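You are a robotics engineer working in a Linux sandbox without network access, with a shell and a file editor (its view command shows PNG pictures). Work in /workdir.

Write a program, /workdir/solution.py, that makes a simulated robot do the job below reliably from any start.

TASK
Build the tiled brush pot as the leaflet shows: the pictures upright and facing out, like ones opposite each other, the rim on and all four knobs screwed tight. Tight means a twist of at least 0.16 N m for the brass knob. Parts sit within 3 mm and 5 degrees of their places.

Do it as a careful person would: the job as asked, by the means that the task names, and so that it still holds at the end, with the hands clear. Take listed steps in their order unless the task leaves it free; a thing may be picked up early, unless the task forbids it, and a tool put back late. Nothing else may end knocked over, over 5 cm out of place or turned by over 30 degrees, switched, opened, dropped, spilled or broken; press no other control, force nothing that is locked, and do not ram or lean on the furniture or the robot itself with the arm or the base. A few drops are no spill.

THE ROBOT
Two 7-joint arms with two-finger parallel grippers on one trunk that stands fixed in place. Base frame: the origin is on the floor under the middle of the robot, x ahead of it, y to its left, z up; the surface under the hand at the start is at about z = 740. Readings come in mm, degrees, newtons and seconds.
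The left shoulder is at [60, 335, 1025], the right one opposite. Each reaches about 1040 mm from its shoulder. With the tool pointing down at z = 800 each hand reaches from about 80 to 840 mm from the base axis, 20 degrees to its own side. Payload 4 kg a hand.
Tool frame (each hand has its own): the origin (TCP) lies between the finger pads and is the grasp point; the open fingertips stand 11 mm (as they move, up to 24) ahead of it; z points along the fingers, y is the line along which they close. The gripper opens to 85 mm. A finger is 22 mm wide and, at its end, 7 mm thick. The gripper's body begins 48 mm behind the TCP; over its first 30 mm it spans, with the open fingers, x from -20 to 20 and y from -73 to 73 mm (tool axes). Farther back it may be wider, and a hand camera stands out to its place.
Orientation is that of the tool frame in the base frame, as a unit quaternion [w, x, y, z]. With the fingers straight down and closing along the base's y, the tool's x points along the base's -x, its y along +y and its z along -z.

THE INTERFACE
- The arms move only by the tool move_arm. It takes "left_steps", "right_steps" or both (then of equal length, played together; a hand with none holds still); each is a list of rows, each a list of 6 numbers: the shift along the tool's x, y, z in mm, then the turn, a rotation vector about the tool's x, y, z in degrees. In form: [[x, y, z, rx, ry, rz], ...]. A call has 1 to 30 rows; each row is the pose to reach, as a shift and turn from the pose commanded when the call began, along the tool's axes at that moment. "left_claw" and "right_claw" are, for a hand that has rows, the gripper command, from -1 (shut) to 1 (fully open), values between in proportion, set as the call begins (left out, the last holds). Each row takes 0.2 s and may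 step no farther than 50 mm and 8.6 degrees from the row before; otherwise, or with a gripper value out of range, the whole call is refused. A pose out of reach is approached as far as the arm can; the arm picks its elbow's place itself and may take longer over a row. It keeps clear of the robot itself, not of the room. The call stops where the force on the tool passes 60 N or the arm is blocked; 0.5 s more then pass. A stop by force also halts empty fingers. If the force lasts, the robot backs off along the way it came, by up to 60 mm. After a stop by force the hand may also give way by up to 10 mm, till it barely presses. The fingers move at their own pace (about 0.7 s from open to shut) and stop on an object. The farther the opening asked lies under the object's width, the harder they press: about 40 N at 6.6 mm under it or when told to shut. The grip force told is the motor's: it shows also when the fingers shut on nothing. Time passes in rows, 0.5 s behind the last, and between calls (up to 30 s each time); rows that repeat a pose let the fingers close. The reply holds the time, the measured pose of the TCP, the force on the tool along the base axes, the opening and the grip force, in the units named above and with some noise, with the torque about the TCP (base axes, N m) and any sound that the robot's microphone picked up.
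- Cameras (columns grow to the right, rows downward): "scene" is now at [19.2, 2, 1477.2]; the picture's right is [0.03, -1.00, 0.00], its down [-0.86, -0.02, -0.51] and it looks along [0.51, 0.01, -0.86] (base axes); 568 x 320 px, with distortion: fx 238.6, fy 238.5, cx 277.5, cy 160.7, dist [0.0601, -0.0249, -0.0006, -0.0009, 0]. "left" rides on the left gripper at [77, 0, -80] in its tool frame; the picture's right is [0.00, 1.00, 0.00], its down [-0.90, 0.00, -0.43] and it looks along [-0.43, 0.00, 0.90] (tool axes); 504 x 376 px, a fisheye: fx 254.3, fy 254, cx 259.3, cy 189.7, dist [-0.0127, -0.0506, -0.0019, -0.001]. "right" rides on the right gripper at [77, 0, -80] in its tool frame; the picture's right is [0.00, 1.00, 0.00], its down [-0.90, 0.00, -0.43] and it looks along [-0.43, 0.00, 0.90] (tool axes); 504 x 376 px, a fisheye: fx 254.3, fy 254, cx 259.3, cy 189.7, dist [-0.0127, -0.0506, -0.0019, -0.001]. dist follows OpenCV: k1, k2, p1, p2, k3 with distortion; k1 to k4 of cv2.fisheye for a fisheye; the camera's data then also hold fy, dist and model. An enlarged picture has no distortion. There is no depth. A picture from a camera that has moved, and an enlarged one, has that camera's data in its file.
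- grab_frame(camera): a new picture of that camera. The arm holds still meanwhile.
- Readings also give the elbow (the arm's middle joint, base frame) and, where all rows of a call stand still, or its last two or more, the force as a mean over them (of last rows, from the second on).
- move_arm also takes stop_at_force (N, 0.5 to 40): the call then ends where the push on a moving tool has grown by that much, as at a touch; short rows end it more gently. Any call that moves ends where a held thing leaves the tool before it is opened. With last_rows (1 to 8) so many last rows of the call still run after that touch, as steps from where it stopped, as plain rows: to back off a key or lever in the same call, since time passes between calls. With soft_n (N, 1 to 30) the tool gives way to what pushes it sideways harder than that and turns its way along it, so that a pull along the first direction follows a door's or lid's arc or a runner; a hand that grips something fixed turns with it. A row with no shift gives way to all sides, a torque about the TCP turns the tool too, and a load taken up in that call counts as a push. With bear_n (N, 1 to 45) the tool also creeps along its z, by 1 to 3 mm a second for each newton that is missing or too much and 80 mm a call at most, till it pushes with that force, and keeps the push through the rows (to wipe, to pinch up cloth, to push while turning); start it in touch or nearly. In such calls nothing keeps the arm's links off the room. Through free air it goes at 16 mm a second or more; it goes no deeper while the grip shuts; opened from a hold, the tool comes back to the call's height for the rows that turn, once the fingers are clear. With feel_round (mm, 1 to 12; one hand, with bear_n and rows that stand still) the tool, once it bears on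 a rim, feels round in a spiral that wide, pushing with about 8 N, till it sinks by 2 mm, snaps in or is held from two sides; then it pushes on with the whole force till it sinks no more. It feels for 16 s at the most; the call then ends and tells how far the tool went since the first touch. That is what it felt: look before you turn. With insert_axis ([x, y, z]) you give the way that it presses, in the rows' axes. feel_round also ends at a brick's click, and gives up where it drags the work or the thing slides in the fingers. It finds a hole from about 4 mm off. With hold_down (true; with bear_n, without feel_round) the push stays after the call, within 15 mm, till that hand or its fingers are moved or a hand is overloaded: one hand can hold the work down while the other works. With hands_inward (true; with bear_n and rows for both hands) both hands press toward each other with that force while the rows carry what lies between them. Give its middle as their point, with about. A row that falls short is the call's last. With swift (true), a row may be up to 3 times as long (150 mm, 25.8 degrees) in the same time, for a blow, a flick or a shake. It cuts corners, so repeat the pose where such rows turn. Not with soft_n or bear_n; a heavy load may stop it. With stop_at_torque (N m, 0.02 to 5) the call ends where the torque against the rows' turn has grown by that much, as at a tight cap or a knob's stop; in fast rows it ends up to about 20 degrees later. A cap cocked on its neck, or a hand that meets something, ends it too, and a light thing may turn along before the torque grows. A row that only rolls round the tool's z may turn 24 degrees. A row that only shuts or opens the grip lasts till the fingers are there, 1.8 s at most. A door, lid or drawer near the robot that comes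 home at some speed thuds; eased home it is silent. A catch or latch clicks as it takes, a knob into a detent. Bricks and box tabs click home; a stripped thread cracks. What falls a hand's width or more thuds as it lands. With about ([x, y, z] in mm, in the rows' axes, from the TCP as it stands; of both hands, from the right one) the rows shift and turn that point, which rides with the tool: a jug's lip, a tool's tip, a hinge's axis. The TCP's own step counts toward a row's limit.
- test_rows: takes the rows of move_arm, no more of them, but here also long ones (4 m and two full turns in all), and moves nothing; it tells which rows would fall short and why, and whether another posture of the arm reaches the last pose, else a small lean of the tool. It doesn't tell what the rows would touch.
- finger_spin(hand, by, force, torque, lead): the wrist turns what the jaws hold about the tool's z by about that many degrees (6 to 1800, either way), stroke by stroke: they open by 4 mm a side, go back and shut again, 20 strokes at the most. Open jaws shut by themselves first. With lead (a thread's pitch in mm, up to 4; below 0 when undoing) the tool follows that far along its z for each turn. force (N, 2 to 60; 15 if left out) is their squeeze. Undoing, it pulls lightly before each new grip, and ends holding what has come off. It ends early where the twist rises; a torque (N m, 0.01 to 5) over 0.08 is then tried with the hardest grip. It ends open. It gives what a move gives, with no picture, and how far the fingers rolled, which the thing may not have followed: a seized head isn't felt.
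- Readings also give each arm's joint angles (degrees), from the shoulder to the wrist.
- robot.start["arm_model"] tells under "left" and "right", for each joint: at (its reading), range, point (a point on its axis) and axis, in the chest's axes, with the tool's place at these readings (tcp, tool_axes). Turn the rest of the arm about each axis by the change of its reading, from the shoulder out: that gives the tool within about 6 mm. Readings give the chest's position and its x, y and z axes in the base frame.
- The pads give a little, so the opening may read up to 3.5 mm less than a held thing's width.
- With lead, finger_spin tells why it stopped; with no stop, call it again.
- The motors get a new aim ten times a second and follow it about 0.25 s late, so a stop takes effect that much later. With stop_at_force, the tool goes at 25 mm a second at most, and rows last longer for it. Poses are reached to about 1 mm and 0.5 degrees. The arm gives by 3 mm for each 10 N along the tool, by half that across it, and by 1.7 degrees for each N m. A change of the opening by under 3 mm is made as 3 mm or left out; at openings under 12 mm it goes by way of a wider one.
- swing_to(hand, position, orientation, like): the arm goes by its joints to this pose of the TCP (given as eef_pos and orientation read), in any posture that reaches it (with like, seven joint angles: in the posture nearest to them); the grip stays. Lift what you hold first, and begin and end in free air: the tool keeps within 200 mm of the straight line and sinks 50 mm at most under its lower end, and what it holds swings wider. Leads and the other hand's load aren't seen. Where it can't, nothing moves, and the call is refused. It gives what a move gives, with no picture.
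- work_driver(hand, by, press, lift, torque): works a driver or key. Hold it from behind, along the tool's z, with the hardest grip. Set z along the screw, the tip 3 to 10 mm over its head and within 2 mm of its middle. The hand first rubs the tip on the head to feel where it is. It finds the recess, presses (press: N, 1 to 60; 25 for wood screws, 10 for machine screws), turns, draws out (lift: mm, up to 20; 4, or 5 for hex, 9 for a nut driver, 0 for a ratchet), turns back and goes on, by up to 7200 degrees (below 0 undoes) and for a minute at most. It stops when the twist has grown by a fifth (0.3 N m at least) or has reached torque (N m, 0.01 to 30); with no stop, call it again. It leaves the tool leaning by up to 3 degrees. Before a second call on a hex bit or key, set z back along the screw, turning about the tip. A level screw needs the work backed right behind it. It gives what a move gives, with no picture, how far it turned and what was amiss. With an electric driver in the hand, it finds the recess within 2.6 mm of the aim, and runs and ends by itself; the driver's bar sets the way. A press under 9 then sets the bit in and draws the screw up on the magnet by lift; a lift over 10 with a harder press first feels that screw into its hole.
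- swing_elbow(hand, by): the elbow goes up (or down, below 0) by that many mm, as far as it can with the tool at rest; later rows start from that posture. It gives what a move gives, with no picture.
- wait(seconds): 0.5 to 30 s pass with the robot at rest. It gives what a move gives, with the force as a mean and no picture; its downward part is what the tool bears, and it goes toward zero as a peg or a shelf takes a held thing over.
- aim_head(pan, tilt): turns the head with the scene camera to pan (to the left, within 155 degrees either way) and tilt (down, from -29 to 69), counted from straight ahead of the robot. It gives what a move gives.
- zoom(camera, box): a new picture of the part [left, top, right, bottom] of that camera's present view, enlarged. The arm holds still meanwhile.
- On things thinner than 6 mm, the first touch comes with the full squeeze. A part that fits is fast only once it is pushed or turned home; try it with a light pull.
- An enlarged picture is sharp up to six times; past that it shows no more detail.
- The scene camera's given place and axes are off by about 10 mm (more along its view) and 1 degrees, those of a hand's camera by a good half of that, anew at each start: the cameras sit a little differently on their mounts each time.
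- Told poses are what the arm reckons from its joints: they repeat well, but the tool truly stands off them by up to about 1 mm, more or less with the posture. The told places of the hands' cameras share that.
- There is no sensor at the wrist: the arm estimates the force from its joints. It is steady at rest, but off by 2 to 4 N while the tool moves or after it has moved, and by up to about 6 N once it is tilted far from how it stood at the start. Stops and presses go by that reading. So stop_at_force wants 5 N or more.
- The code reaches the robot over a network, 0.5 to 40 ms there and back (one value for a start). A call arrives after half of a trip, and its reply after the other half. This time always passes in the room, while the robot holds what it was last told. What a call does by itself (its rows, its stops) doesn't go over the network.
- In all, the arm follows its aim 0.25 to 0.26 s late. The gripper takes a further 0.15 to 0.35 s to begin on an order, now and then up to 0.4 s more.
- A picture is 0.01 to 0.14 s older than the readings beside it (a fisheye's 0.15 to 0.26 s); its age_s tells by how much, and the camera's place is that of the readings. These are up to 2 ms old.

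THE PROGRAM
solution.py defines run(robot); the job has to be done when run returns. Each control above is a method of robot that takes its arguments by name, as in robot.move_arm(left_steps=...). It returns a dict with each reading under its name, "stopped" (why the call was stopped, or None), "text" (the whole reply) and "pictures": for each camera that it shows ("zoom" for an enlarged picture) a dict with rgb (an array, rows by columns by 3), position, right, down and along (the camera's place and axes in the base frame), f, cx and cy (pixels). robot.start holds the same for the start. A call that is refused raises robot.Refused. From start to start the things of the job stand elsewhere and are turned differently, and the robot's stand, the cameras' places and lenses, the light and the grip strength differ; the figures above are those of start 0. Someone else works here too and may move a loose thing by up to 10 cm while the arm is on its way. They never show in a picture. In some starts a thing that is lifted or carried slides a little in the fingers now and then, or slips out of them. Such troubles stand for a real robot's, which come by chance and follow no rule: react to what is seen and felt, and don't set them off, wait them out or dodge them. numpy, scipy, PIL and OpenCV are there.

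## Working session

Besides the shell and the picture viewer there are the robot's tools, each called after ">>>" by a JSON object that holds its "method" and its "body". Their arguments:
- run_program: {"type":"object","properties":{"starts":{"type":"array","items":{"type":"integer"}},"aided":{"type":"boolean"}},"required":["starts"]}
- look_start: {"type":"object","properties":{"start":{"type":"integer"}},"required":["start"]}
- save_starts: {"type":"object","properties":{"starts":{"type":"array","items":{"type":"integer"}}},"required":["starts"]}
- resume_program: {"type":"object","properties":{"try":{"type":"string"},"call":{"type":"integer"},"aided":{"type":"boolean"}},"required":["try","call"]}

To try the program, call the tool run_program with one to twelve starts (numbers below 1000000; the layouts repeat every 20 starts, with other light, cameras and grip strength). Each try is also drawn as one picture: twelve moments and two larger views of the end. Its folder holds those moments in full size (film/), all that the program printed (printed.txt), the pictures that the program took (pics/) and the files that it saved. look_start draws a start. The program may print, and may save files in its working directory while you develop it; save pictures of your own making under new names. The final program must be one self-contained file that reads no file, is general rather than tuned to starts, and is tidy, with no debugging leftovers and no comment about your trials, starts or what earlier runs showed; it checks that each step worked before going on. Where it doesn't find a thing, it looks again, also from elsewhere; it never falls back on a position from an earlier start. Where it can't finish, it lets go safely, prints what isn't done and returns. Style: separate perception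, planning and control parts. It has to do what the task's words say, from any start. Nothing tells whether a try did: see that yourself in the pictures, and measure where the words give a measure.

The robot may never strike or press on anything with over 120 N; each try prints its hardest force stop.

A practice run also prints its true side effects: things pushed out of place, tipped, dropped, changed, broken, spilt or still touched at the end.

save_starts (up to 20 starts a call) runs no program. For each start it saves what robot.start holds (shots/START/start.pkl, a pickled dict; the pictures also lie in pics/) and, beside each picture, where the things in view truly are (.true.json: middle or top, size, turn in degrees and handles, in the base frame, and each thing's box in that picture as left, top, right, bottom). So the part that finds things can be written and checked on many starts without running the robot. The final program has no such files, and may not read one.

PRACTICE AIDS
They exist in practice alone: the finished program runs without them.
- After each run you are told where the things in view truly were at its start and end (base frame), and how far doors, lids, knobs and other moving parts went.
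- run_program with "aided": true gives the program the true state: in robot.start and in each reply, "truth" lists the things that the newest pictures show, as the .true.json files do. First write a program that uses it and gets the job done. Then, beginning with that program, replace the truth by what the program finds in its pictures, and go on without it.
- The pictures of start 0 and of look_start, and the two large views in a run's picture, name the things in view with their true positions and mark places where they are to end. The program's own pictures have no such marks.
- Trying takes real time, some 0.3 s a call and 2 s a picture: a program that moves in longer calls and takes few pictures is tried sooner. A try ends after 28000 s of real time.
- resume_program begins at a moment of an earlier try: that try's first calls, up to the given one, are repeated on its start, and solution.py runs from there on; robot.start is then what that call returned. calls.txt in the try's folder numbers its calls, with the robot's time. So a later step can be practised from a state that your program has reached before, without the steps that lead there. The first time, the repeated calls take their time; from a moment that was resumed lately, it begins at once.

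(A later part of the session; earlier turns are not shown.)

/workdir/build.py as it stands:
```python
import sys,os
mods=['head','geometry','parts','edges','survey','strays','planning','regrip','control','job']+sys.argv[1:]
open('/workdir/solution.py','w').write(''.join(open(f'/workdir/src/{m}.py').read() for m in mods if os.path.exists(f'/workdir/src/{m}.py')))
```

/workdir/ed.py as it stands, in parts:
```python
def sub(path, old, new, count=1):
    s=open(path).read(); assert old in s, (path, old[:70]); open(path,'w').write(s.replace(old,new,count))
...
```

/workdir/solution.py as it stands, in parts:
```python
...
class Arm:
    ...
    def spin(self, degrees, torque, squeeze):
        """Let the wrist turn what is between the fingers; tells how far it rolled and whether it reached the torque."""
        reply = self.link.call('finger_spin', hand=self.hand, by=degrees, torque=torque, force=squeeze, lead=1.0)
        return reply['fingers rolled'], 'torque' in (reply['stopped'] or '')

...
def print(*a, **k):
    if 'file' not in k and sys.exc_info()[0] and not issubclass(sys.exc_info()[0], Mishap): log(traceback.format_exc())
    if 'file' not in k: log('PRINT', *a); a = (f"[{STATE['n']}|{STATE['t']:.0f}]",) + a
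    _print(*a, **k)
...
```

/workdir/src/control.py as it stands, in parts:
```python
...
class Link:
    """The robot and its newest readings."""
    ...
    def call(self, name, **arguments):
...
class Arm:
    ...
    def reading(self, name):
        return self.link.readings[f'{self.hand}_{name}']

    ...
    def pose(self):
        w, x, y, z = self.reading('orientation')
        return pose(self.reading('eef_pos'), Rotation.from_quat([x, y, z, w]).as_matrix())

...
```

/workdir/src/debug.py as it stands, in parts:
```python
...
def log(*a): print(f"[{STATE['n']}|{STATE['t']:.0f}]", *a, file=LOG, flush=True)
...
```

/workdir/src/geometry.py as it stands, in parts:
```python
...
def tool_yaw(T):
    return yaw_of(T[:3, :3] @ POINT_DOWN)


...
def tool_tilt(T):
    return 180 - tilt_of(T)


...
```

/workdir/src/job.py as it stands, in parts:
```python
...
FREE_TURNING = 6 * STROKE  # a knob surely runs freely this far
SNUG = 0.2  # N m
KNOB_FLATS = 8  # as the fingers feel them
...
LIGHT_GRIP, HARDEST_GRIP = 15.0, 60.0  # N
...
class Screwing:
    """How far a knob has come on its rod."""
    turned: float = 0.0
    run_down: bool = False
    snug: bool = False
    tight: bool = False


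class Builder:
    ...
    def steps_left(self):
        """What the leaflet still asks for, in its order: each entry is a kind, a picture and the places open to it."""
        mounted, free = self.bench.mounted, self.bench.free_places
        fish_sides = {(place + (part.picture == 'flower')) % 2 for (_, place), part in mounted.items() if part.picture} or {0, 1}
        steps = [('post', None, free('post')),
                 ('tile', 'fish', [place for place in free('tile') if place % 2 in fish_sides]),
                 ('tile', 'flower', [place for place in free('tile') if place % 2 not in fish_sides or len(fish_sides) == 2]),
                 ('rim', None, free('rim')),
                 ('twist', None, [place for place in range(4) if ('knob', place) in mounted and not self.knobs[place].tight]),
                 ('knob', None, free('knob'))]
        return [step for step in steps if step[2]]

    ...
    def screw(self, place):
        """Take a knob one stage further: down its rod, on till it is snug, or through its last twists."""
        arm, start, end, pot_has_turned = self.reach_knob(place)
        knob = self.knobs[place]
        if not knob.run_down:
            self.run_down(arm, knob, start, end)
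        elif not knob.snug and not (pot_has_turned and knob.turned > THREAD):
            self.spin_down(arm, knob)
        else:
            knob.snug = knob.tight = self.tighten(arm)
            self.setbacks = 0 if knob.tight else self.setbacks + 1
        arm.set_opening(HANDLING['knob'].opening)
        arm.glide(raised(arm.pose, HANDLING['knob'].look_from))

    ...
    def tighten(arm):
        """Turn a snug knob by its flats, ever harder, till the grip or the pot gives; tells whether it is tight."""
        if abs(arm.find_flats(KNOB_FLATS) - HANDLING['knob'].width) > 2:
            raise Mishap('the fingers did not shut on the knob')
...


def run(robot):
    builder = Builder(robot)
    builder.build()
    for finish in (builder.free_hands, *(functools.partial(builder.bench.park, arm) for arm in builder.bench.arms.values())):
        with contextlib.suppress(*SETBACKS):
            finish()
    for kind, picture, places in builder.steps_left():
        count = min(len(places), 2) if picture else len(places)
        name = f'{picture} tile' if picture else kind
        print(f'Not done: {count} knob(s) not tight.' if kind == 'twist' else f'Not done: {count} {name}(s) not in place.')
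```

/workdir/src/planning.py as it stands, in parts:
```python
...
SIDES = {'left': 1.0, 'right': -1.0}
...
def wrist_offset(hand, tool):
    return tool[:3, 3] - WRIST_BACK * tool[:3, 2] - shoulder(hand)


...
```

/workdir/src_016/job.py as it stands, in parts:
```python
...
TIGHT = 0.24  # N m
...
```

```bash
cd /workdir; python - <<'E'
from ed import *
p='src/job.py'
sub(p,"    tight: bool = False\n","    twist: float = 0.0  # N m, the most that it has borne\n")
sub(p,"and not self.knobs[place].tight]","and self.knobs[place].twist < TIGHT]")
sub(p,"SNUG = 0.2  # N m\n","TIGHT = 0.16  # N m, as the task asks\nSNUG = 0.2  # N m\n")
sub(p,"LAST_TWISTS = (0.21, 0.26, 0.3)  # N m; the first of them is already more than is asked for","LAST_TWISTS = (0.21, 0.26, 0.3)  # N m")
sub(p,'''            knob.snug = knob.tight = self.tighten(arm)
            self.setbacks = 0 if knob.tight else self.setbacks + 1
''','''            knob.twist = self.tighten(arm)
            knob.snug = knob.twist >= TIGHT
            self.setbacks = 0 if knob.snug else self.setbacks + 1
''')
sub(p,'till the grip or the pot gives; tells whether it is tight."""','till the grip or the pot gives; tells what twist it bore."""')
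sub(p,"        return any(list(itertools.takewhile(lambda torque: arm.spin(12, torque, HARDEST_GRIP)[1], LAST_TWISTS)))","        return max(itertools.takewhile(lambda torque: arm.spin(12, torque, HARDEST_GRIP)[1], LAST_TWISTS), default=0.0)")
sub(p,"    for kind, picture, places in builder.steps_left():\n        count","    if not builder.steps_left():\n        print(f'The pot is built; its knobs bore twists of {[knob.twist for knob in builder.knobs]} N m.')\n    for kind, picture, places in builder.steps_left():\n        count")
E
python build.py; wc solution.py; python -m pyflakes solution.py 2>&1 | head; awk 'length>135{print FILENAME": "FNR": "length}' solution.py; cat src/head.py src/geometry.py src/parts.py
```

```text
  2439  14008 115899 solution.py
python3.13: No module named pyflakes
solution.py: 1026: 137
"""Builds the tiled brush pot: four posts, two fish tiles, two flower tiles, the rim and four knobs.

Perception matches edge models of the parts with enlarged pictures from the hands' cameras, which are first
calibrated on the pot's base. Planning picks the arm, the grip and the route for each part, and a way to stand
up a part that has fallen. Control moves the arms by sight and touch. The job checks every step, and looks over
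the table anew whenever one did not go as planned.
"""
import contextlib
import functools
import heapq
import itertools
from dataclasses import dataclass, replace

import cv2
import numpy as np
from scipy import ndimage
from scipy.optimize import least_squares
from scipy.spatial.transform import Rotation

# ======================================================================================
# Geometry: poses are 4 x 4 matrices in the base frame, in millimetres and degrees
# ======================================================================================

TABLE_Z = 740.0
UP = np.array([0.0, 0.0, 1.0])
POINT_DOWN = np.diag([-1.0, 1.0, -1.0])


def pose(position=(0.0, 0.0, 0.0), rotation=None):
    result = np.eye(4)
    result[:3, 3] = position
    if rotation is not None:
        result[:3, :3] = rotation
    return result


def turn(vector):
    return cv2.Rodrigues(np.radians(np.asarray(vector, float)))[0]


def turn_vector(rotation):
    return Rotation.from_matrix(rotation[:3, :3]).as_rotvec(degrees=True)


def upright(x, y, z, yaw=0.0):
    return pose((x, y, z), turn([0, 0, yaw]))


def tool_pose(position, yaw, lean=0.0):
    """A tool that points down; a positive lean swings its tip towards its camera's side."""
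    return pose(position, turn([0, 0, yaw]) @ POINT_DOWN @ turn([0, lean, 0]))


def inverse(T):
    return np.linalg.inv(T)


def transform(T, points):
    return np.asarray(points, float) @ T[:3, :3].T + T[:3, 3]


def shifted(T, offset):
    return pose(T[:3, 3] + offset, T[:3, :3])


def raised(T, height):
    return shifted(T, UP * height)


def backed(T, distance):
    return T @ pose((0, 0, -distance))


def at_height(T, z):
    return raised(T, z - T[2, 3])


def wrap(angle, period=360.0):
    return (angle + period / 2) % period - period / 2


def bearing(vector):
    return float(np.degrees(np.arctan2(vector[1], vector[0])))


def yaw_of(rotation):
    """The part of a rotation that is about the vertical."""
    return bearing((rotation[0, 0] + rotation[1, 1], rotation[1, 0] - rotation[0, 1]))


def tool_yaw(T):
    return yaw_of(T[:3, :3] @ POINT_DOWN)


def tilt_of(T):
    return float(np.degrees(np.arccos(np.clip(T[2, 2], -1, 1))))


def tool_tilt(T):
    return 180 - tilt_of(T)


def difference(a, b):
    """The distance and the angle between two poses."""
    off = inverse(a) @ b
    return float(np.linalg.norm(off[:3, 3])), float(np.linalg.norm(turn_vector(off)))


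def flat_distance(a, b):
    return float(np.linalg.norm(a[:2, 3] - b[:2, 3]))


def unit(vectors):
    return vectors / (np.linalg.norm(vectors, axis=-1, keepdims=True) + 1e-12)


# ======================================================================================
# Parts: what the kit, its holders and the gripper look like
# ======================================================================================

PITCH = 45.0  # from the middle of the pot to a rod, along either axis
CORNERS = [(-PITCH, -PITCH), (PITCH, -PITCH), (PITCH, PITCH), (-PITCH, PITCH)]
PLATE_TOP = 16.4
SOCKET_FLOOR = 12.0
ROD_TIP = 139.0
POST_HEIGHT = 105.0
TILE_HEIGHT = 99.0
RIM_HEIGHT = 12.0
RIM_SEAT = SOCKET_FLOOR + POST_HEIGHT
KNOB_SINK = 4.0  # how far a knob drops over a rod before its thread takes
HOLDER_TOP = 12.0
HOLDER_PLACES = (-93.0, -31.0, 31.0, 93.0)


@dataclass
class Shape:
    """Points along a body's edges, to match with pictures, and boxes that fill the body."""
    points: np.ndarray
    tangents: np.ndarray
    faces: np.ndarray  # the normals on both sides of each point
    sharp: np.ndarray  # sharp edges show even where they are not on the outline
    boxes: np.ndarray  # lowest and highest corner of each box

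    def skin(self):
        return skin(self.boxes)

    @classmethod
    def build(cls, edges, boxes, spacing, fewest=1):
        rows = []
        for start, end, one, other, sharp in edges:
            start, end = np.array(start, float), np.array(end, float)
            count = max(fewest, round(np.linalg.norm(end - start) / spacing))
            for share in (np.arange(count) + 0.5) / count:
                rows.append((start + share * (end - start), unit(end - start), (one, other), sharp))
        return cls(*(np.array(column) for column in zip(*rows)), np.array(boxes, float))


@dataclass(eq=False)
class Part:
    kind: str
    pose: np.ndarray
    shape: Shape = None
    picture: str = None

    def __post_init__(self):
        self.shape = self.shape or SHAPES[self.kind]

    def at(self, new_pose):
        return Part(self.kind, new_pose, self.shape, self.picture)

    @property
    def corners(self):
        return transform(self.pose, box_corners(self.shape.boxes).reshape(-1, 3))

    @property
    def skin(self):
        return transform(self.pose, self.shape.skin)

    @property
    def middle(self):
        return (self.corners.min(0) + self.corners.max(0)) / 2


def box(half_x, half_y, bottom, top, x=0.0, y=0.0):
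    return [(x - half_x, y - half_y, bottom), (x + half_x, y + half_y, top)]


def box_corners(boxes):
    return np.array([list(itertools.product(*zip(*one))) for one in boxes])


def skin(boxes):
    """Points spread over the faces of boxes, more closely on small ones."""
    points = []
    for low, high in boxes:
        spacing = np.clip(np.min(high - low) / 2, 6, 24)
        lines = [np.linspace(a, b, int(np.ceil((b - a) / spacing)) + 1) for a, b in zip(low, high)]
        grid = np.array(list(itertools.product(*lines)))
        points.append(grid[np.any((grid == low) | (grid == high), axis=1)])
    return np.concatenate(points)


def rectangle(half_x, half_y, x=0.0, y=0.0):
    return np.array([(-half_x, -half_y), (half_x, -half_y), (half_x, half_y), (-half_x, half_y)]) + (x, y)


def polygon(radius, sides, x=0.0, y=0.0):
    angles = (np.arange(sides) + 0.5) * 2 * np.pi / sides
    return radius * np.c_[np.cos(angles), np.sin(angles)] + (x, y)


def prism_edges(outline, bottom, top):
    """Edges of an upright prism; the outline runs anticlockwise, or clockwise round a hole."""
    following = np.roll(outline, -1, 0)
    sides = unit(following - outline)
    outward = np.c_[sides[:, 1], -sides[:, 0], np.zeros(len(sides))]
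    edges = []
    for i, (a, b) in enumerate(zip(outline, following)):
        edges.append(((*a, top), (*b, top), outward[i], UP, True))
        edges.append(((*a, bottom), (*b, bottom), outward[i], -UP, True))
        bend = np.cross(outward[i - 1], outward[i])[2]
        if bend > 0:
            edges.append(((*a, bottom), (*a, top), outward[i - 1], outward[i], bend > 0.7))
    return edges


def hole_edges(outline, top):
    return [edge for edge in prism_edges(outline[::-1], top - 1, top) if edge[0][2] == top]


def lathe_edges(profile, sides, x=0.0, y=0.0):
    """Edges of a round body, from the radii and heights of its side; only its top ring is sharp."""
    rings = [np.c_[polygon(radius, sides, x, y), np.full(sides, z)] for radius, z in profile]
    normals = [unit(np.cross(np.roll(low, -1, 0) - low, high - low)) for low, high in zip(rings, rings[1:])]
    normals.append(np.tile(UP, (sides, 1)))
    edges = []
    for level, (low, high) in enumerate(zip(rings, rings[1:])):
        for i in range(sides):
            edges.append((low[i], high[i], normals[level][i - 1], normals[level][i], False))
            edges.append((high[i - 1], high[i], normals[level][i - 1], normals[level + 1][i - 1],
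                          high is rings[-1] and profile[-1][0] > 1))
    return edges


def base_shape():
    edges = prism_edges(rectangle(64.4, 64.4), 0, PLATE_TOP)
    boxes = [box(64.4, 64.4, 0, PLATE_TOP)]
    for x, y in CORNERS:
        edges += hole_edges(rectangle(12.65, 12.65, x, y), PLATE_TOP)
        edges += lathe_edges([(2.85, ROD_TIP - depth) for depth in range(11, 0, -2)] + [(2, ROD_TIP)], 20, x, y)
        boxes.append(box(2.1, 2.1, PLATE_TOP, ROD_TIP, x, y))
    return Shape.build(edges, boxes, 4.0)


def post_shape():
    """The grooves are in the +x and +y faces and widen at the top."""
    side, floor = 11.9, 7.0

    def outline(lip):
        return np.array([(-side, -side), (side, -side), (side, -lip), (floor, -lip), (floor, lip), (side, lip),
                         (side, side), (lip, side), (lip, floor), (-lip, floor), (-lip, side), (-side, side)])

    edges = [edge for edge in prism_edges(outline(4.4), 0, POST_HEIGHT) if edge[0][2] == 0]
    edges += [edge for edge in prism_edges(outline(5.4), 0, POST_HEIGHT) if edge[0][2] > 0]
    edges += hole_edges(polygon(3.7, 12), POST_HEIGHT)
    boxes = [[(x0, y0, 0), (x1, y1, POST_HEIGHT)] for x0, y0, x1, y1 in
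             [(-side, -side, floor, floor), (-side, -side, side, -5), (-side, -side, -5, side), (5, 5, side, side)]]
    return Shape.build(edges, boxes, 4.0, fewest=3)


def notch_shape():
    """The outline of the +x groove in the top of a post."""
    outline = [(11, -5.4), (7, -5.4), (7, 5.4), (11, 5.4)]
    edges = [((*a, POST_HEIGHT), (*b, POST_HEIGHT), UP, UP, True) for a, b in zip(outline, outline[1:])]
    return Shape.build(edges, np.zeros((0, 2, 3)), 0.7)


def post_ends_shape():
    """The lips of the grooves at both ends of a post, which tell its top from its foot."""
    edges = []
    for side, (z, inward, lip) in itertools.product((-1, 1), ((0, 1, 4.4), (POST_HEIGHT, -1, 5.5))):
        wall = (0, -side, 0)
        edges.append(((11.9, side * lip, z), (11.9, side * (lip + 4.4) / 2, z + 2 * inward), (1, 0, 0), wall, True))
        edges.append(((7.6, side * lip, z), (11.9, side * lip, z), -inward * UP, wall, True))
    edges += [(*(np.take(vector, (1, 0, 2)) for vector in edge[:4]), True) for edge in edges]
    return Shape.build(edges, post_shape().boxes, 0.4)


def tile_shape():
    """The picture is on the -y face."""
    edges = prism_edges(rectangle(37.25, 3.45), 0.2, TILE_HEIGHT - 0.5)
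    return Shape.build(edges, [box(37.25, 3.45, 0, TILE_HEIGHT - 0.5)], 5.0, fewest=12)


def rim_shape():
    edges = prism_edges(rectangle(60, 60), 0, RIM_HEIGHT) + prism_edges(rectangle(35, 35)[::-1], 0, RIM_HEIGHT)
    for x, y in CORNERS:
        edges += hole_edges(polygon(3.8, 12, x, y), RIM_HEIGHT)
    boxes = [box(60, 12.5, 0, RIM_HEIGHT, y=side) for side in (-47.5, 47.5)]
    boxes += [box(12.5, 60, 0, RIM_HEIGHT, x=side) for side in (-47.5, 47.5)]
    return Shape.build(edges, boxes, 4.0)


def knob_shape():
    """A narrow foot, a twelve-sided collar and a dome."""
    dome = [(10.3, 13.3), (8.5, 16.4), (6.35, 17.9), (3.2, 19.0), (0.3, 19.4)]
    edges = prism_edges(polygon(11.0, 12), 4.15, 13.3) + lathe_edges(dome, 24)
    underside = prism_edges(polygon(7.0, 24), 0, 4.15) + prism_edges(polygon(3.3, 16)[::-1], 0, 1)
    edges += [edge for edge in underside if edge[0][2] == 0]
    boxes = [box(10, 4.3, 4.2, 13.3), box(4.3, 10, 4.2, 13.3), box(7.4, 7.4, 4.2, 14), box(5, 5, 0, 17), box(3, 3, 0, 18.5)]
    return Shape.build(edges, boxes, 1.2)


def plain_shape(half_x, half_y, height, spacing):
    return Shape.build(prism_edges(rectangle(half_x, half_y), 0, height), [box(half_x, half_y, 0, height)], spacing, 2)


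def holder_shape(half_width, fixture):
    edges = prism_edges(rectangle(half_width, 125), 0, HOLDER_TOP)
    boxes = [box(half_width, 125, 0, HOLDER_TOP)] + [box(*fixture, y=y) for y in HOLDER_PLACES]
    return Shape.build(edges, boxes, 5.0)


def leaflet_shape():
    """A tent card that rises at 60 degrees from a foot line along y."""
    levels = np.arange(0, 280, 20)
    return block_shape([box(160 - z / 1.75, 212, z, z + 20, x=157) for z in levels])


def block_shape(boxes):
    """A body that only hides things or stands in the way."""
    return Shape(np.zeros((0, 3)), np.zeros((0, 3)), np.zeros((0, 2, 3)), np.zeros(0, bool), np.array(boxes, float))


SHAPES = {
    'base': base_shape(), 'post': post_shape(), 'tile': tile_shape(), 'rim': rim_shape(), 'knob': knob_shape(),
    'stand': holder_shape(35, (3, 3, HOLDER_TOP, 34)), 'rack': holder_shape(47.5, (30, 10, HOLDER_TOP, 38)),
    'leaflet': leaflet_shape(), 'notch': notch_shape(), 'post ends': post_ends_shape(),
}


def seats(kind, place):
    """The poses, in the frame of the pot's base, in which a part fills one of the four places."""
    quarter = upright(0, 0, 0, 90 * place)
    if kind == 'post':
        return [quarter @ upright(-PITCH, -PITCH, SOCKET_FLOOR)]
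    if kind == 'tile':
        return [quarter @ upright(0, -PITCH, PLATE_TOP)]
    if kind == 'rim':
        return [upright(0, 0, RIM_SEAT, yaw) for yaw in range(0, 360, 90)]
    return [quarter @ upright(-PITCH, -PITCH, ROD_TIP - KNOB_SINK, yaw) for yaw in range(0, 360, 30)]


def seat_of(part, base):
    """The place in the pot that a part fills and its seat there, or None."""
    for place in range(4):
        for seat in seats(part.kind, place):
            distance, angle = difference(base.pose @ seat, part.pose)
            if distance < 3.0 and (tilt_of(part.pose) < 10 if part.kind == 'knob' else angle < 5):
                return place, seat
    return None


def fingertip_reach(opening):
    """How far the fingertips stand ahead of the TCP; each finger swings on a link."""
    return float(np.sqrt(57.5 ** 2 - (opening / 2 - 5.7) ** 2) - 33.2)


@functools.lru_cache(maxsize=None)
def gripper_shape(opening):
    """Fingers, knuckles, body, cameras and wrist, in the tool frame."""
    tip, half = fingertip_reach(opening), opening / 2
    boxes = [box(19, 72, -92, -48), box(39, 42, -150, -92), box(13, 17, -123, -84, x=-40),
             box(30, 18, -130, -76, x=70), box(22, 40, -168, -140, x=58), box(46, 46, -350, -150)]
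    for side in (-1, 1):
        boxes.append(box(11, 3.75, tip - 38, tip, y=side * (half + 3.75)))
        boxes.append(box(13, 5, tip - 38, tip - 12, y=side * (half + 12)))
        boxes.append(box(19, 16, -48, tip - 38, y=side * (half + 17)))
    return block_shape(boxes)


class Solids:
    """The boxes of several parts."""

    def __init__(self, parts):
        self.parts = parts
        rows = [(part.pose[:3, :3], transform(part.pose, one.mean(0)), (one[1] - one[0]) / 2)
                for part in parts for one in part.shape.boxes]
        self.axes = np.reshape([row[0] for row in rows], (-1, 3, 3))
        self.middles, self.halves = (np.reshape([row[k] for row in rows], (-1, 3)) for k in (1, 2))
        self.extents = np.einsum('nij,nj->ni', np.abs(self.axes), self.halves)

    def skin(self):
        return np.concatenate([part.skin for part in self.parts])

    def spikes(self):
        """Points along the rods and pegs, which are thin enough to pass between the points of a skin."""
        thin = np.all(self.halves[:, :2] < 3.1, axis=1) & (self.halves[:, 2] > 10)
        spans = self.axes[thin, :, 2] * self.halves[thin, 2:]
        return np.reshape(self.middles[thin] + np.linspace(-0.95, 0.95, 20)[:, None, None] * spans, (-1, 3))

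    def near(self, points, distance):
        low, high = points.min(0) - distance, points.max(0) + distance
        return np.all((self.middles - self.extents < high) & (self.middles + self.extents > low), axis=1)

    def clearance(self, points, enough=35.0):
        """From the points to the nearest box; below zero inside one."""
        near = self.near(points, enough) if len(points) else np.zeros(0, bool)
        if not near.any():
            return enough
        points = points[points[:, 2] < (self.middles + self.extents)[near, 2].max() + enough]
        outside = np.abs((points - self.middles[near, None]) @ self.axes[near]) - self.halves[near, None]
        distances = np.linalg.norm(np.maximum(outside, 0), axis=2) + np.minimum(outside.max(2), 0)
        return min(enough, float(distances.min()))

    def hide(self, points, eye, margin):
        """Whether a box, grown by the margin, lies between each point and the eye."""
        near = self.near(np.r_[points, [eye]], 1.0)
        start = (points - self.middles[near, None]) @ self.axes[near]
        ray = (eye - points) @ self.axes[near]
        ray[np.abs(ray) < 1e-9] = 1e-9
        halves = self.halves[near, None] + margin
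        one, other = (-halves - start) / ray, (halves - start) / ray
        enter, leave = np.minimum(one, other).max(2), np.maximum(one, other).min(2)
        return ((enter < leave) & (leave > 0) & (leave < 1)).any(0)


@functools.lru_cache(maxsize=None)
def gripper_body(opening):
    return Solids([Part('gripper', np.eye(4), gripper_shape(opening))])
```

>>> {"method": "run_program", "body": {"starts": [66,67,68,69,70]}}

```text
start 66: the program ran to its end; ended at 2691 s after 1246 calls; force stops 0; side effects: none; picture: runs/035_start66/film.png
truly, at the start (base frame, mm): pot base middle [507.0, 83.0, 809.0], turned 172.0 degrees; grooved post middle [367.0, 316.0, 804.0], turned -122.0 degrees; tall fish tile middle [425.0, -122.0, 802.0], turned -98.0 degrees; grooved post middle [419.0, 283.0, 804.0], turned -32.0 degrees; tall flower tile middle [487.0, -131.0, 802.0], turned -98.0 degrees; grooved post middle [472.0, 251.0, 804.0], turned -122.0 degrees; tall fish tile middle [548.0, -140.0, 802.0], turned -98.0 degrees; grooved post middle [525.0, 218.0, 804.0], turned 148.0 degrees; tall flower tile middle [609.0, -149.0, 802.0], turned -98.0 degrees; square rim middle [655.0, 428.0, 746.0], turned -87.0 degrees; brass knob middle [481.0, -20.0, 749.0], turned -178.0 degrees; brass knob middle [624.0, -325.0, 749.0], turned -12.0 degrees; brass knob middle [680.0, -184.0, 749.0], turned -63.0 degrees; brass knob middle [354.0, -182.0, 749.0], turned 109.0 degrees; tile rack middle [517.0, -135.0, 759.0], turned -98.0 degrees; peg stand middle [446.0, 267.0, 757.0], turned -122.0 degrees
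truly, at the end (base frame, mm): pot base middle [508.0, 82.0, 809.0], turned 169.0 degrees; grooved post middle [560.0, 119.0, 804.0], turned 168.0 degrees; tall fish tile middle [516.0, 127.0, 807.0], turned 169.0 degrees; grooved post middle [455.0, 47.0, 804.0], turned -12.0 degrees; tall flower tile middle [551.0, 74.0, 807.0], turned 79.0 degrees; grooved post middle [472.0, 136.0, 804.0], turned -101.0 degrees; tall fish tile middle [499.0, 39.0, 807.0], turned -11.0 degrees; grooved post middle [543.0, 29.0, 804.0], turned 79.0 degrees; tall flower tile middle [464.0, 92.0, 807.0], turned -101.0 degrees; square rim middle [508.0, 82.0, 863.0], turned -101.0 degrees; brass knob middle [455.0, 47.0, 878.0], turned -164.0 degrees; brass knob middle [544.0, 30.0, 878.0], turned -106.0 degrees; brass knob middle [472.0, 135.0, 878.0], turned -48.0 degrees; brass knob middle [561.0, 118.0, 878.0], turned 133.0 degrees; unfired yellow dish middle [384.0, 640.0, 750.0], turned -83.0 degrees; unfired yellow dish middle [471.0, 640.0, 750.0], turned -95.0 degrees
Looking again: the post slipped out of the fingers.
Looking again: the post slipped out of the fingers.
Looking again: the tile does not go into its seat.
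Looking again: the knob slipped out of the fingers.
Looking again: the knob is not where it was put.
The pot is built; its knobs bore twists of [0.3, 0.26, 0.3, 0.3] N m.

start 67: the program ran to its end; ended at 2130 s after 904 calls; force stops 0; side effects: none; picture: runs/035_start67/film.png
truly, at the start (base frame, mm): pot base middle [523.0, -19.0, 809.0], turned -7.0 degrees; grooved post middle [372.0, 270.0, 804.0], turned -114.0 degrees; tall fish tile middle [471.0, -223.0, 802.0], turned -91.0 degrees; grooved post middle [429.0, 245.0, 804.0], turned -24.0 degrees; tall flower tile middle [533.0, -224.0, 802.0], turned -91.0 degrees; grooved post middle [485.0, 219.0, 804.0], turned -114.0 degrees; tall fish tile middle [595.0, -225.0, 802.0], turned -91.0 degrees; grooved post middle [542.0, 194.0, 804.0], turned 156.0 degrees; tall flower tile middle [657.0, -225.0, 802.0], turned -91.0 degrees; square rim middle [583.0, 412.0, 746.0], turned 160.0 degrees; brass knob middle [636.0, -328.0, 749.0], turned 133.0 degrees; brass knob middle [403.0, -276.0, 749.0], turned -176.0 degrees; brass knob middle [404.0, -77.0, 749.0], turned 55.0 degrees; brass knob middle [782.0, -395.0, 749.0], turned 108.0 degrees; peg stand middle [457.0, 232.0, 757.0], turned -114.0 degrees; tile rack middle [564.0, -224.0, 759.0], turned -91.0 degrees
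truly, at the end (base frame, mm): pot base middle [525.0, -23.0, 809.0], turned -8.0 degrees; grooved post middle [577.0, 14.0, 804.0], turned 172.0 degrees; tall fish tile middle [570.0, -31.0, 807.0], turned 81.0 degrees; grooved post middle [474.0, -61.0, 804.0], turned -9.0 degrees; tall flower tile middle [533.0, 21.0, 807.0], turned 171.0 degrees; grooved post middle [488.0, 28.0, 804.0], turned -99.0 degrees; tall fish tile middle [481.0, -17.0, 807.0], turned -99.0 degrees; grooved post middle [564.0, -75.0, 804.0], turned 82.0 degrees; tall flower tile middle [518.0, -68.0, 807.0], turned -9.0 degrees; square rim middle [525.0, -23.0, 863.0], turned 82.0 degrees; brass knob middle [487.0, 28.0, 878.0], turned 141.0 degrees; brass knob middle [563.0, -75.0, 878.0], turned -170.0 degrees; brass knob middle [576.0, 15.0, 878.0], turned 12.0 degrees; brass knob middle [474.0, -61.0, 878.0], turned 135.0 degrees; unfired yellow dish middle [384.0, 590.0, 750.0], turned -83.0 degrees; unfired yellow dish middle [471.0, 590.0, 750.0], turned -95.0 degrees
Looking again: the post slipped out of the fingers.
Looking again: the post is not where it was.
Looking again: the fingers did not shut on the knob.
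The pot is built; its knobs bore twists of [0.3, 0.3, 0.3, 0.3] N m.

start 68: the program ran to its end; ended at 892 s after 556 calls; force stops 0; side effects: none; picture: runs/035_start68/film.png
truly, at the start (base frame, mm): pot base middle [635.0, -57.0, 809.0], turned -52.0 degrees; grooved post middle [445.0, 117.0, 804.0], turned -95.0 degrees; tall fish tile middle [535.0, -254.0, 802.0], turned -87.0 degrees; grooved post middle [507.0, 111.0, 804.0], turned -5.0 degrees; tall flower tile middle [596.0, -251.0, 802.0], turned -87.0 degrees; grooved post middle [569.0, 106.0, 804.0], turned -95.0 degrees; tall fish tile middle [658.0, -248.0, 802.0], turned -87.0 degrees; grooved post middle [631.0, 100.0, 804.0], turned 175.0 degrees; tall flower tile middle [720.0, -244.0, 802.0], turned -87.0 degrees; square rim middle [523.0, 261.0, 746.0], turned 57.0 degrees; brass knob middle [504.0, -39.0, 749.0], turned -128.0 degrees; brass knob middle [428.0, -225.0, 749.0], turned 21.0 degrees; brass knob middle [439.0, -297.0, 749.0], turned 82.0 degrees; brass knob middle [449.0, -444.0, 749.0], turned 85.0 degrees; tile rack middle [627.0, -249.0, 759.0], turned -87.0 degrees; peg stand middle [538.0, 109.0, 757.0], turned -95.0 degrees
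truly, at the end (base frame, mm): pot base middle [632.0, -59.0, 809.0], turned -52.0 degrees; grooved post middle [695.0, -66.0, 804.0], turned 128.0 degrees; tall fish tile middle [668.0, -32.0, 807.0], turned 128.0 degrees; grooved post middle [624.0, -122.0, 804.0], turned 37.0 degrees; tall flower tile middle [660.0, -94.0, 807.0], turned 39.0 degrees; grooved post middle [569.0, -51.0, 804.0], turned -53.0 degrees; tall fish tile middle [597.0, -86.0, 807.0], turned -52.0 degrees; grooved post middle [640.0, 4.0, 804.0], turned -142.0 degrees; tall flower tile middle [605.0, -24.0, 807.0], turned -142.0 degrees; square rim middle [631.0, -59.0, 863.0], turned 38.0 degrees; brass knob middle [504.0, -39.0, 749.0], turned -128.0 degrees; brass knob middle [428.0, -225.0, 749.0], turned 21.0 degrees; brass knob middle [439.0, -297.0, 749.0], turned 82.0 degrees; brass knob middle [695.0, -67.0, 884.0], turned 113.0 degrees; unfired yellow dish middle [434.0, 540.0, 750.0], turned -83.0 degrees; unfired teal cup middle [519.0, 630.0, 762.0], turned -95.0 degrees
Looking again: move_arm was refused: row 2 steps farther than a row can; nothing moved.
Looking again: move_arm was refused: row 2 steps farther than a row can; nothing moved.
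Looking again: move_arm was refused: row 2 steps farther than a row can; nothing moved.
Looking again: move_arm was refused: row 2 steps farther than a row can; nothing moved.
Looking again: move_arm was refused: row 2 steps farther than a row can; nothing moved.
Looking again: move_arm was refused: row 2 steps farther than a row can; nothing moved.
Looking again: move_arm was refused: row 2 steps farther than a row can; nothing moved.
Not done: 1 knob(s) not tight.
Not done: 3 knob(s) not in place.

start 69: the program ran to its end; ended at 1975 s after 843 calls; force stops 0; side effects: none; picture: runs/035_start69/film.png
truly, at the start (base frame, mm): pot base middle [540.0, -100.0, 809.0], turned -70.0 degrees; grooved post middle [528.0, 92.0, 804.0], turned -70.0 degrees; tall fish tile middle [433.0, -273.0, 802.0], turned -92.0 degrees; grooved post middle [586.0, 113.0, 804.0], turned 20.0 degrees; tall flower tile middle [495.0, -275.0, 802.0], turned -92.0 degrees; grooved post middle [645.0, 134.0, 804.0], turned -70.0 degrees; tall fish tile middle [557.0, -277.0, 802.0], turned -92.0 degrees; grooved post middle [703.0, 155.0, 804.0], turned -160.0 degrees; tall flower tile middle [619.0, -279.0, 802.0], turned -92.0 degrees; square rim middle [478.0, 340.0, 746.0], turned 13.0 degrees; brass knob middle [455.0, -419.0, 749.0], turned -94.0 degrees; brass knob middle [653.0, -389.0, 749.0], turned -149.0 degrees; brass knob middle [618.0, -471.0, 749.0], turned 42.0 degrees; brass knob middle [386.0, -505.0, 749.0], turned 51.0 degrees; tile rack middle [526.0, -276.0, 759.0], turned -92.0 degrees; peg stand middle [616.0, 123.0, 757.0], turned -70.0 degrees
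truly, at the end (base frame, mm): pot base middle [539.0, -103.0, 809.0], turned -68.0 degrees; grooved post middle [514.0, -161.0, 804.0], turned 22.0 degrees; tall fish tile middle [581.0, -86.0, 807.0], turned 112.0 degrees; grooved post middle [598.0, -127.0, 804.0], turned 110.0 degrees; tall flower tile middle [523.0, -61.0, 807.0], turned -159.0 degrees; grooved post middle [564.0, -44.0, 804.0], turned -158.0 degrees; tall fish tile middle [497.0, -119.0, 807.0], turned -68.0 degrees; grooved post middle [481.0, -78.0, 804.0], turned -69.0 degrees; tall flower tile middle [555.0, -144.0, 807.0], turned 22.0 degrees; square rim middle [539.0, -103.0, 863.0], turned -68.0 degrees; brass knob middle [598.0, -127.0, 878.0], turned -98.0 degrees; brass knob middle [514.0, -161.0, 878.0], turned -128.0 degrees; brass knob middle [564.0, -44.0, 878.0], turned 84.0 degrees; brass knob middle [480.0, -78.0, 878.0], turned 81.0 degrees; unfired yellow dish middle [434.0, 490.0, 750.0], turned -83.0 degrees; unfired teal cup middle [519.0, 580.0, 762.0], turned -95.0 degrees
Looking again: the knob is not where it was.
The pot is built; its knobs bore twists of [0.26, 0.26, 0.26, 0.3] N m.

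start 70: the program ran to its end; ended at 2066 s after 865 calls; force stops 0; side effects: none; picture: runs/035_start70/film.png
truly, at the start (base frame, mm): pot base middle [479.0, 34.0, 809.0], turned -175.0 degrees; grooved post middle [439.0, 175.0, 804.0], turned -93.0 degrees; tall fish tile middle [473.0, -198.0, 802.0], turned -104.0 degrees; grooved post middle [501.0, 172.0, 804.0], turned -3.0 degrees; tall flower tile middle [533.0, -213.0, 802.0], turned -104.0 degrees; grooved post middle [562.0, 168.0, 804.0], turned -93.0 degrees; tall fish tile middle [594.0, -228.0, 802.0], turned -104.0 degrees; grooved post middle [624.0, 165.0, 804.0], turned 177.0 degrees; tall flower tile middle [654.0, -243.0, 802.0], turned -104.0 degrees; square rim middle [528.0, 371.0, 746.0], turned -93.0 degrees; brass knob middle [525.0, -356.0, 749.0], turned -6.0 degrees; brass knob middle [461.0, -101.0, 749.0], turned -5.0 degrees; brass knob middle [688.0, -414.0, 749.0], turned -39.0 degrees; brass knob middle [605.0, -519.0, 749.0], turned 21.0 degrees; tile rack middle [564.0, -220.0, 759.0], turned -104.0 degrees; peg stand middle [531.0, 170.0, 757.0], turned -93.0 degrees
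truly, at the end (base frame, mm): pot base middle [478.0, 31.0, 809.0], turned -175.0 degrees; grooved post middle [429.0, 72.0, 804.0], turned -85.0 degrees; tall fish tile middle [523.0, 34.0, 807.0], turned 95.0 degrees; grooved post middle [437.0, -18.0, 804.0], turned 6.0 degrees; tall flower tile middle [475.0, 75.0, 807.0], turned -176.0 degrees; grooved post middle [520.0, 79.0, 804.0], turned -175.0 degrees; tall fish tile middle [433.0, 27.0, 807.0], turned -85.0 degrees; grooved post middle [527.0, -10.0, 804.0], turned 94.0 degrees; tall flower tile middle [481.0, -14.0, 807.0], turned 5.0 degrees; square rim middle [478.0, 31.0, 863.0], turned -175.0 degrees; brass knob middle [527.0, -10.0, 878.0], turned -1.0 degrees; brass knob middle [519.0, 80.0, 878.0], turned -27.0 degrees; brass knob middle [429.0, 72.0, 878.0], turned -7.0 degrees; brass knob middle [438.0, -18.0, 878.0], turned 63.0 degrees; unfired yellow dish middle [384.0, 540.0, 750.0], turned -83.0 degrees; unfired yellow dish middle [471.0, 540.0, 750.0], turned -95.0 degrees
Looking again: the rim slipped out of the fingers.
Looking again: the knob is not where it was.
The pot is built; its knobs bore twists of [0.3, 0.3, 0.3, 0.3] N m.
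```

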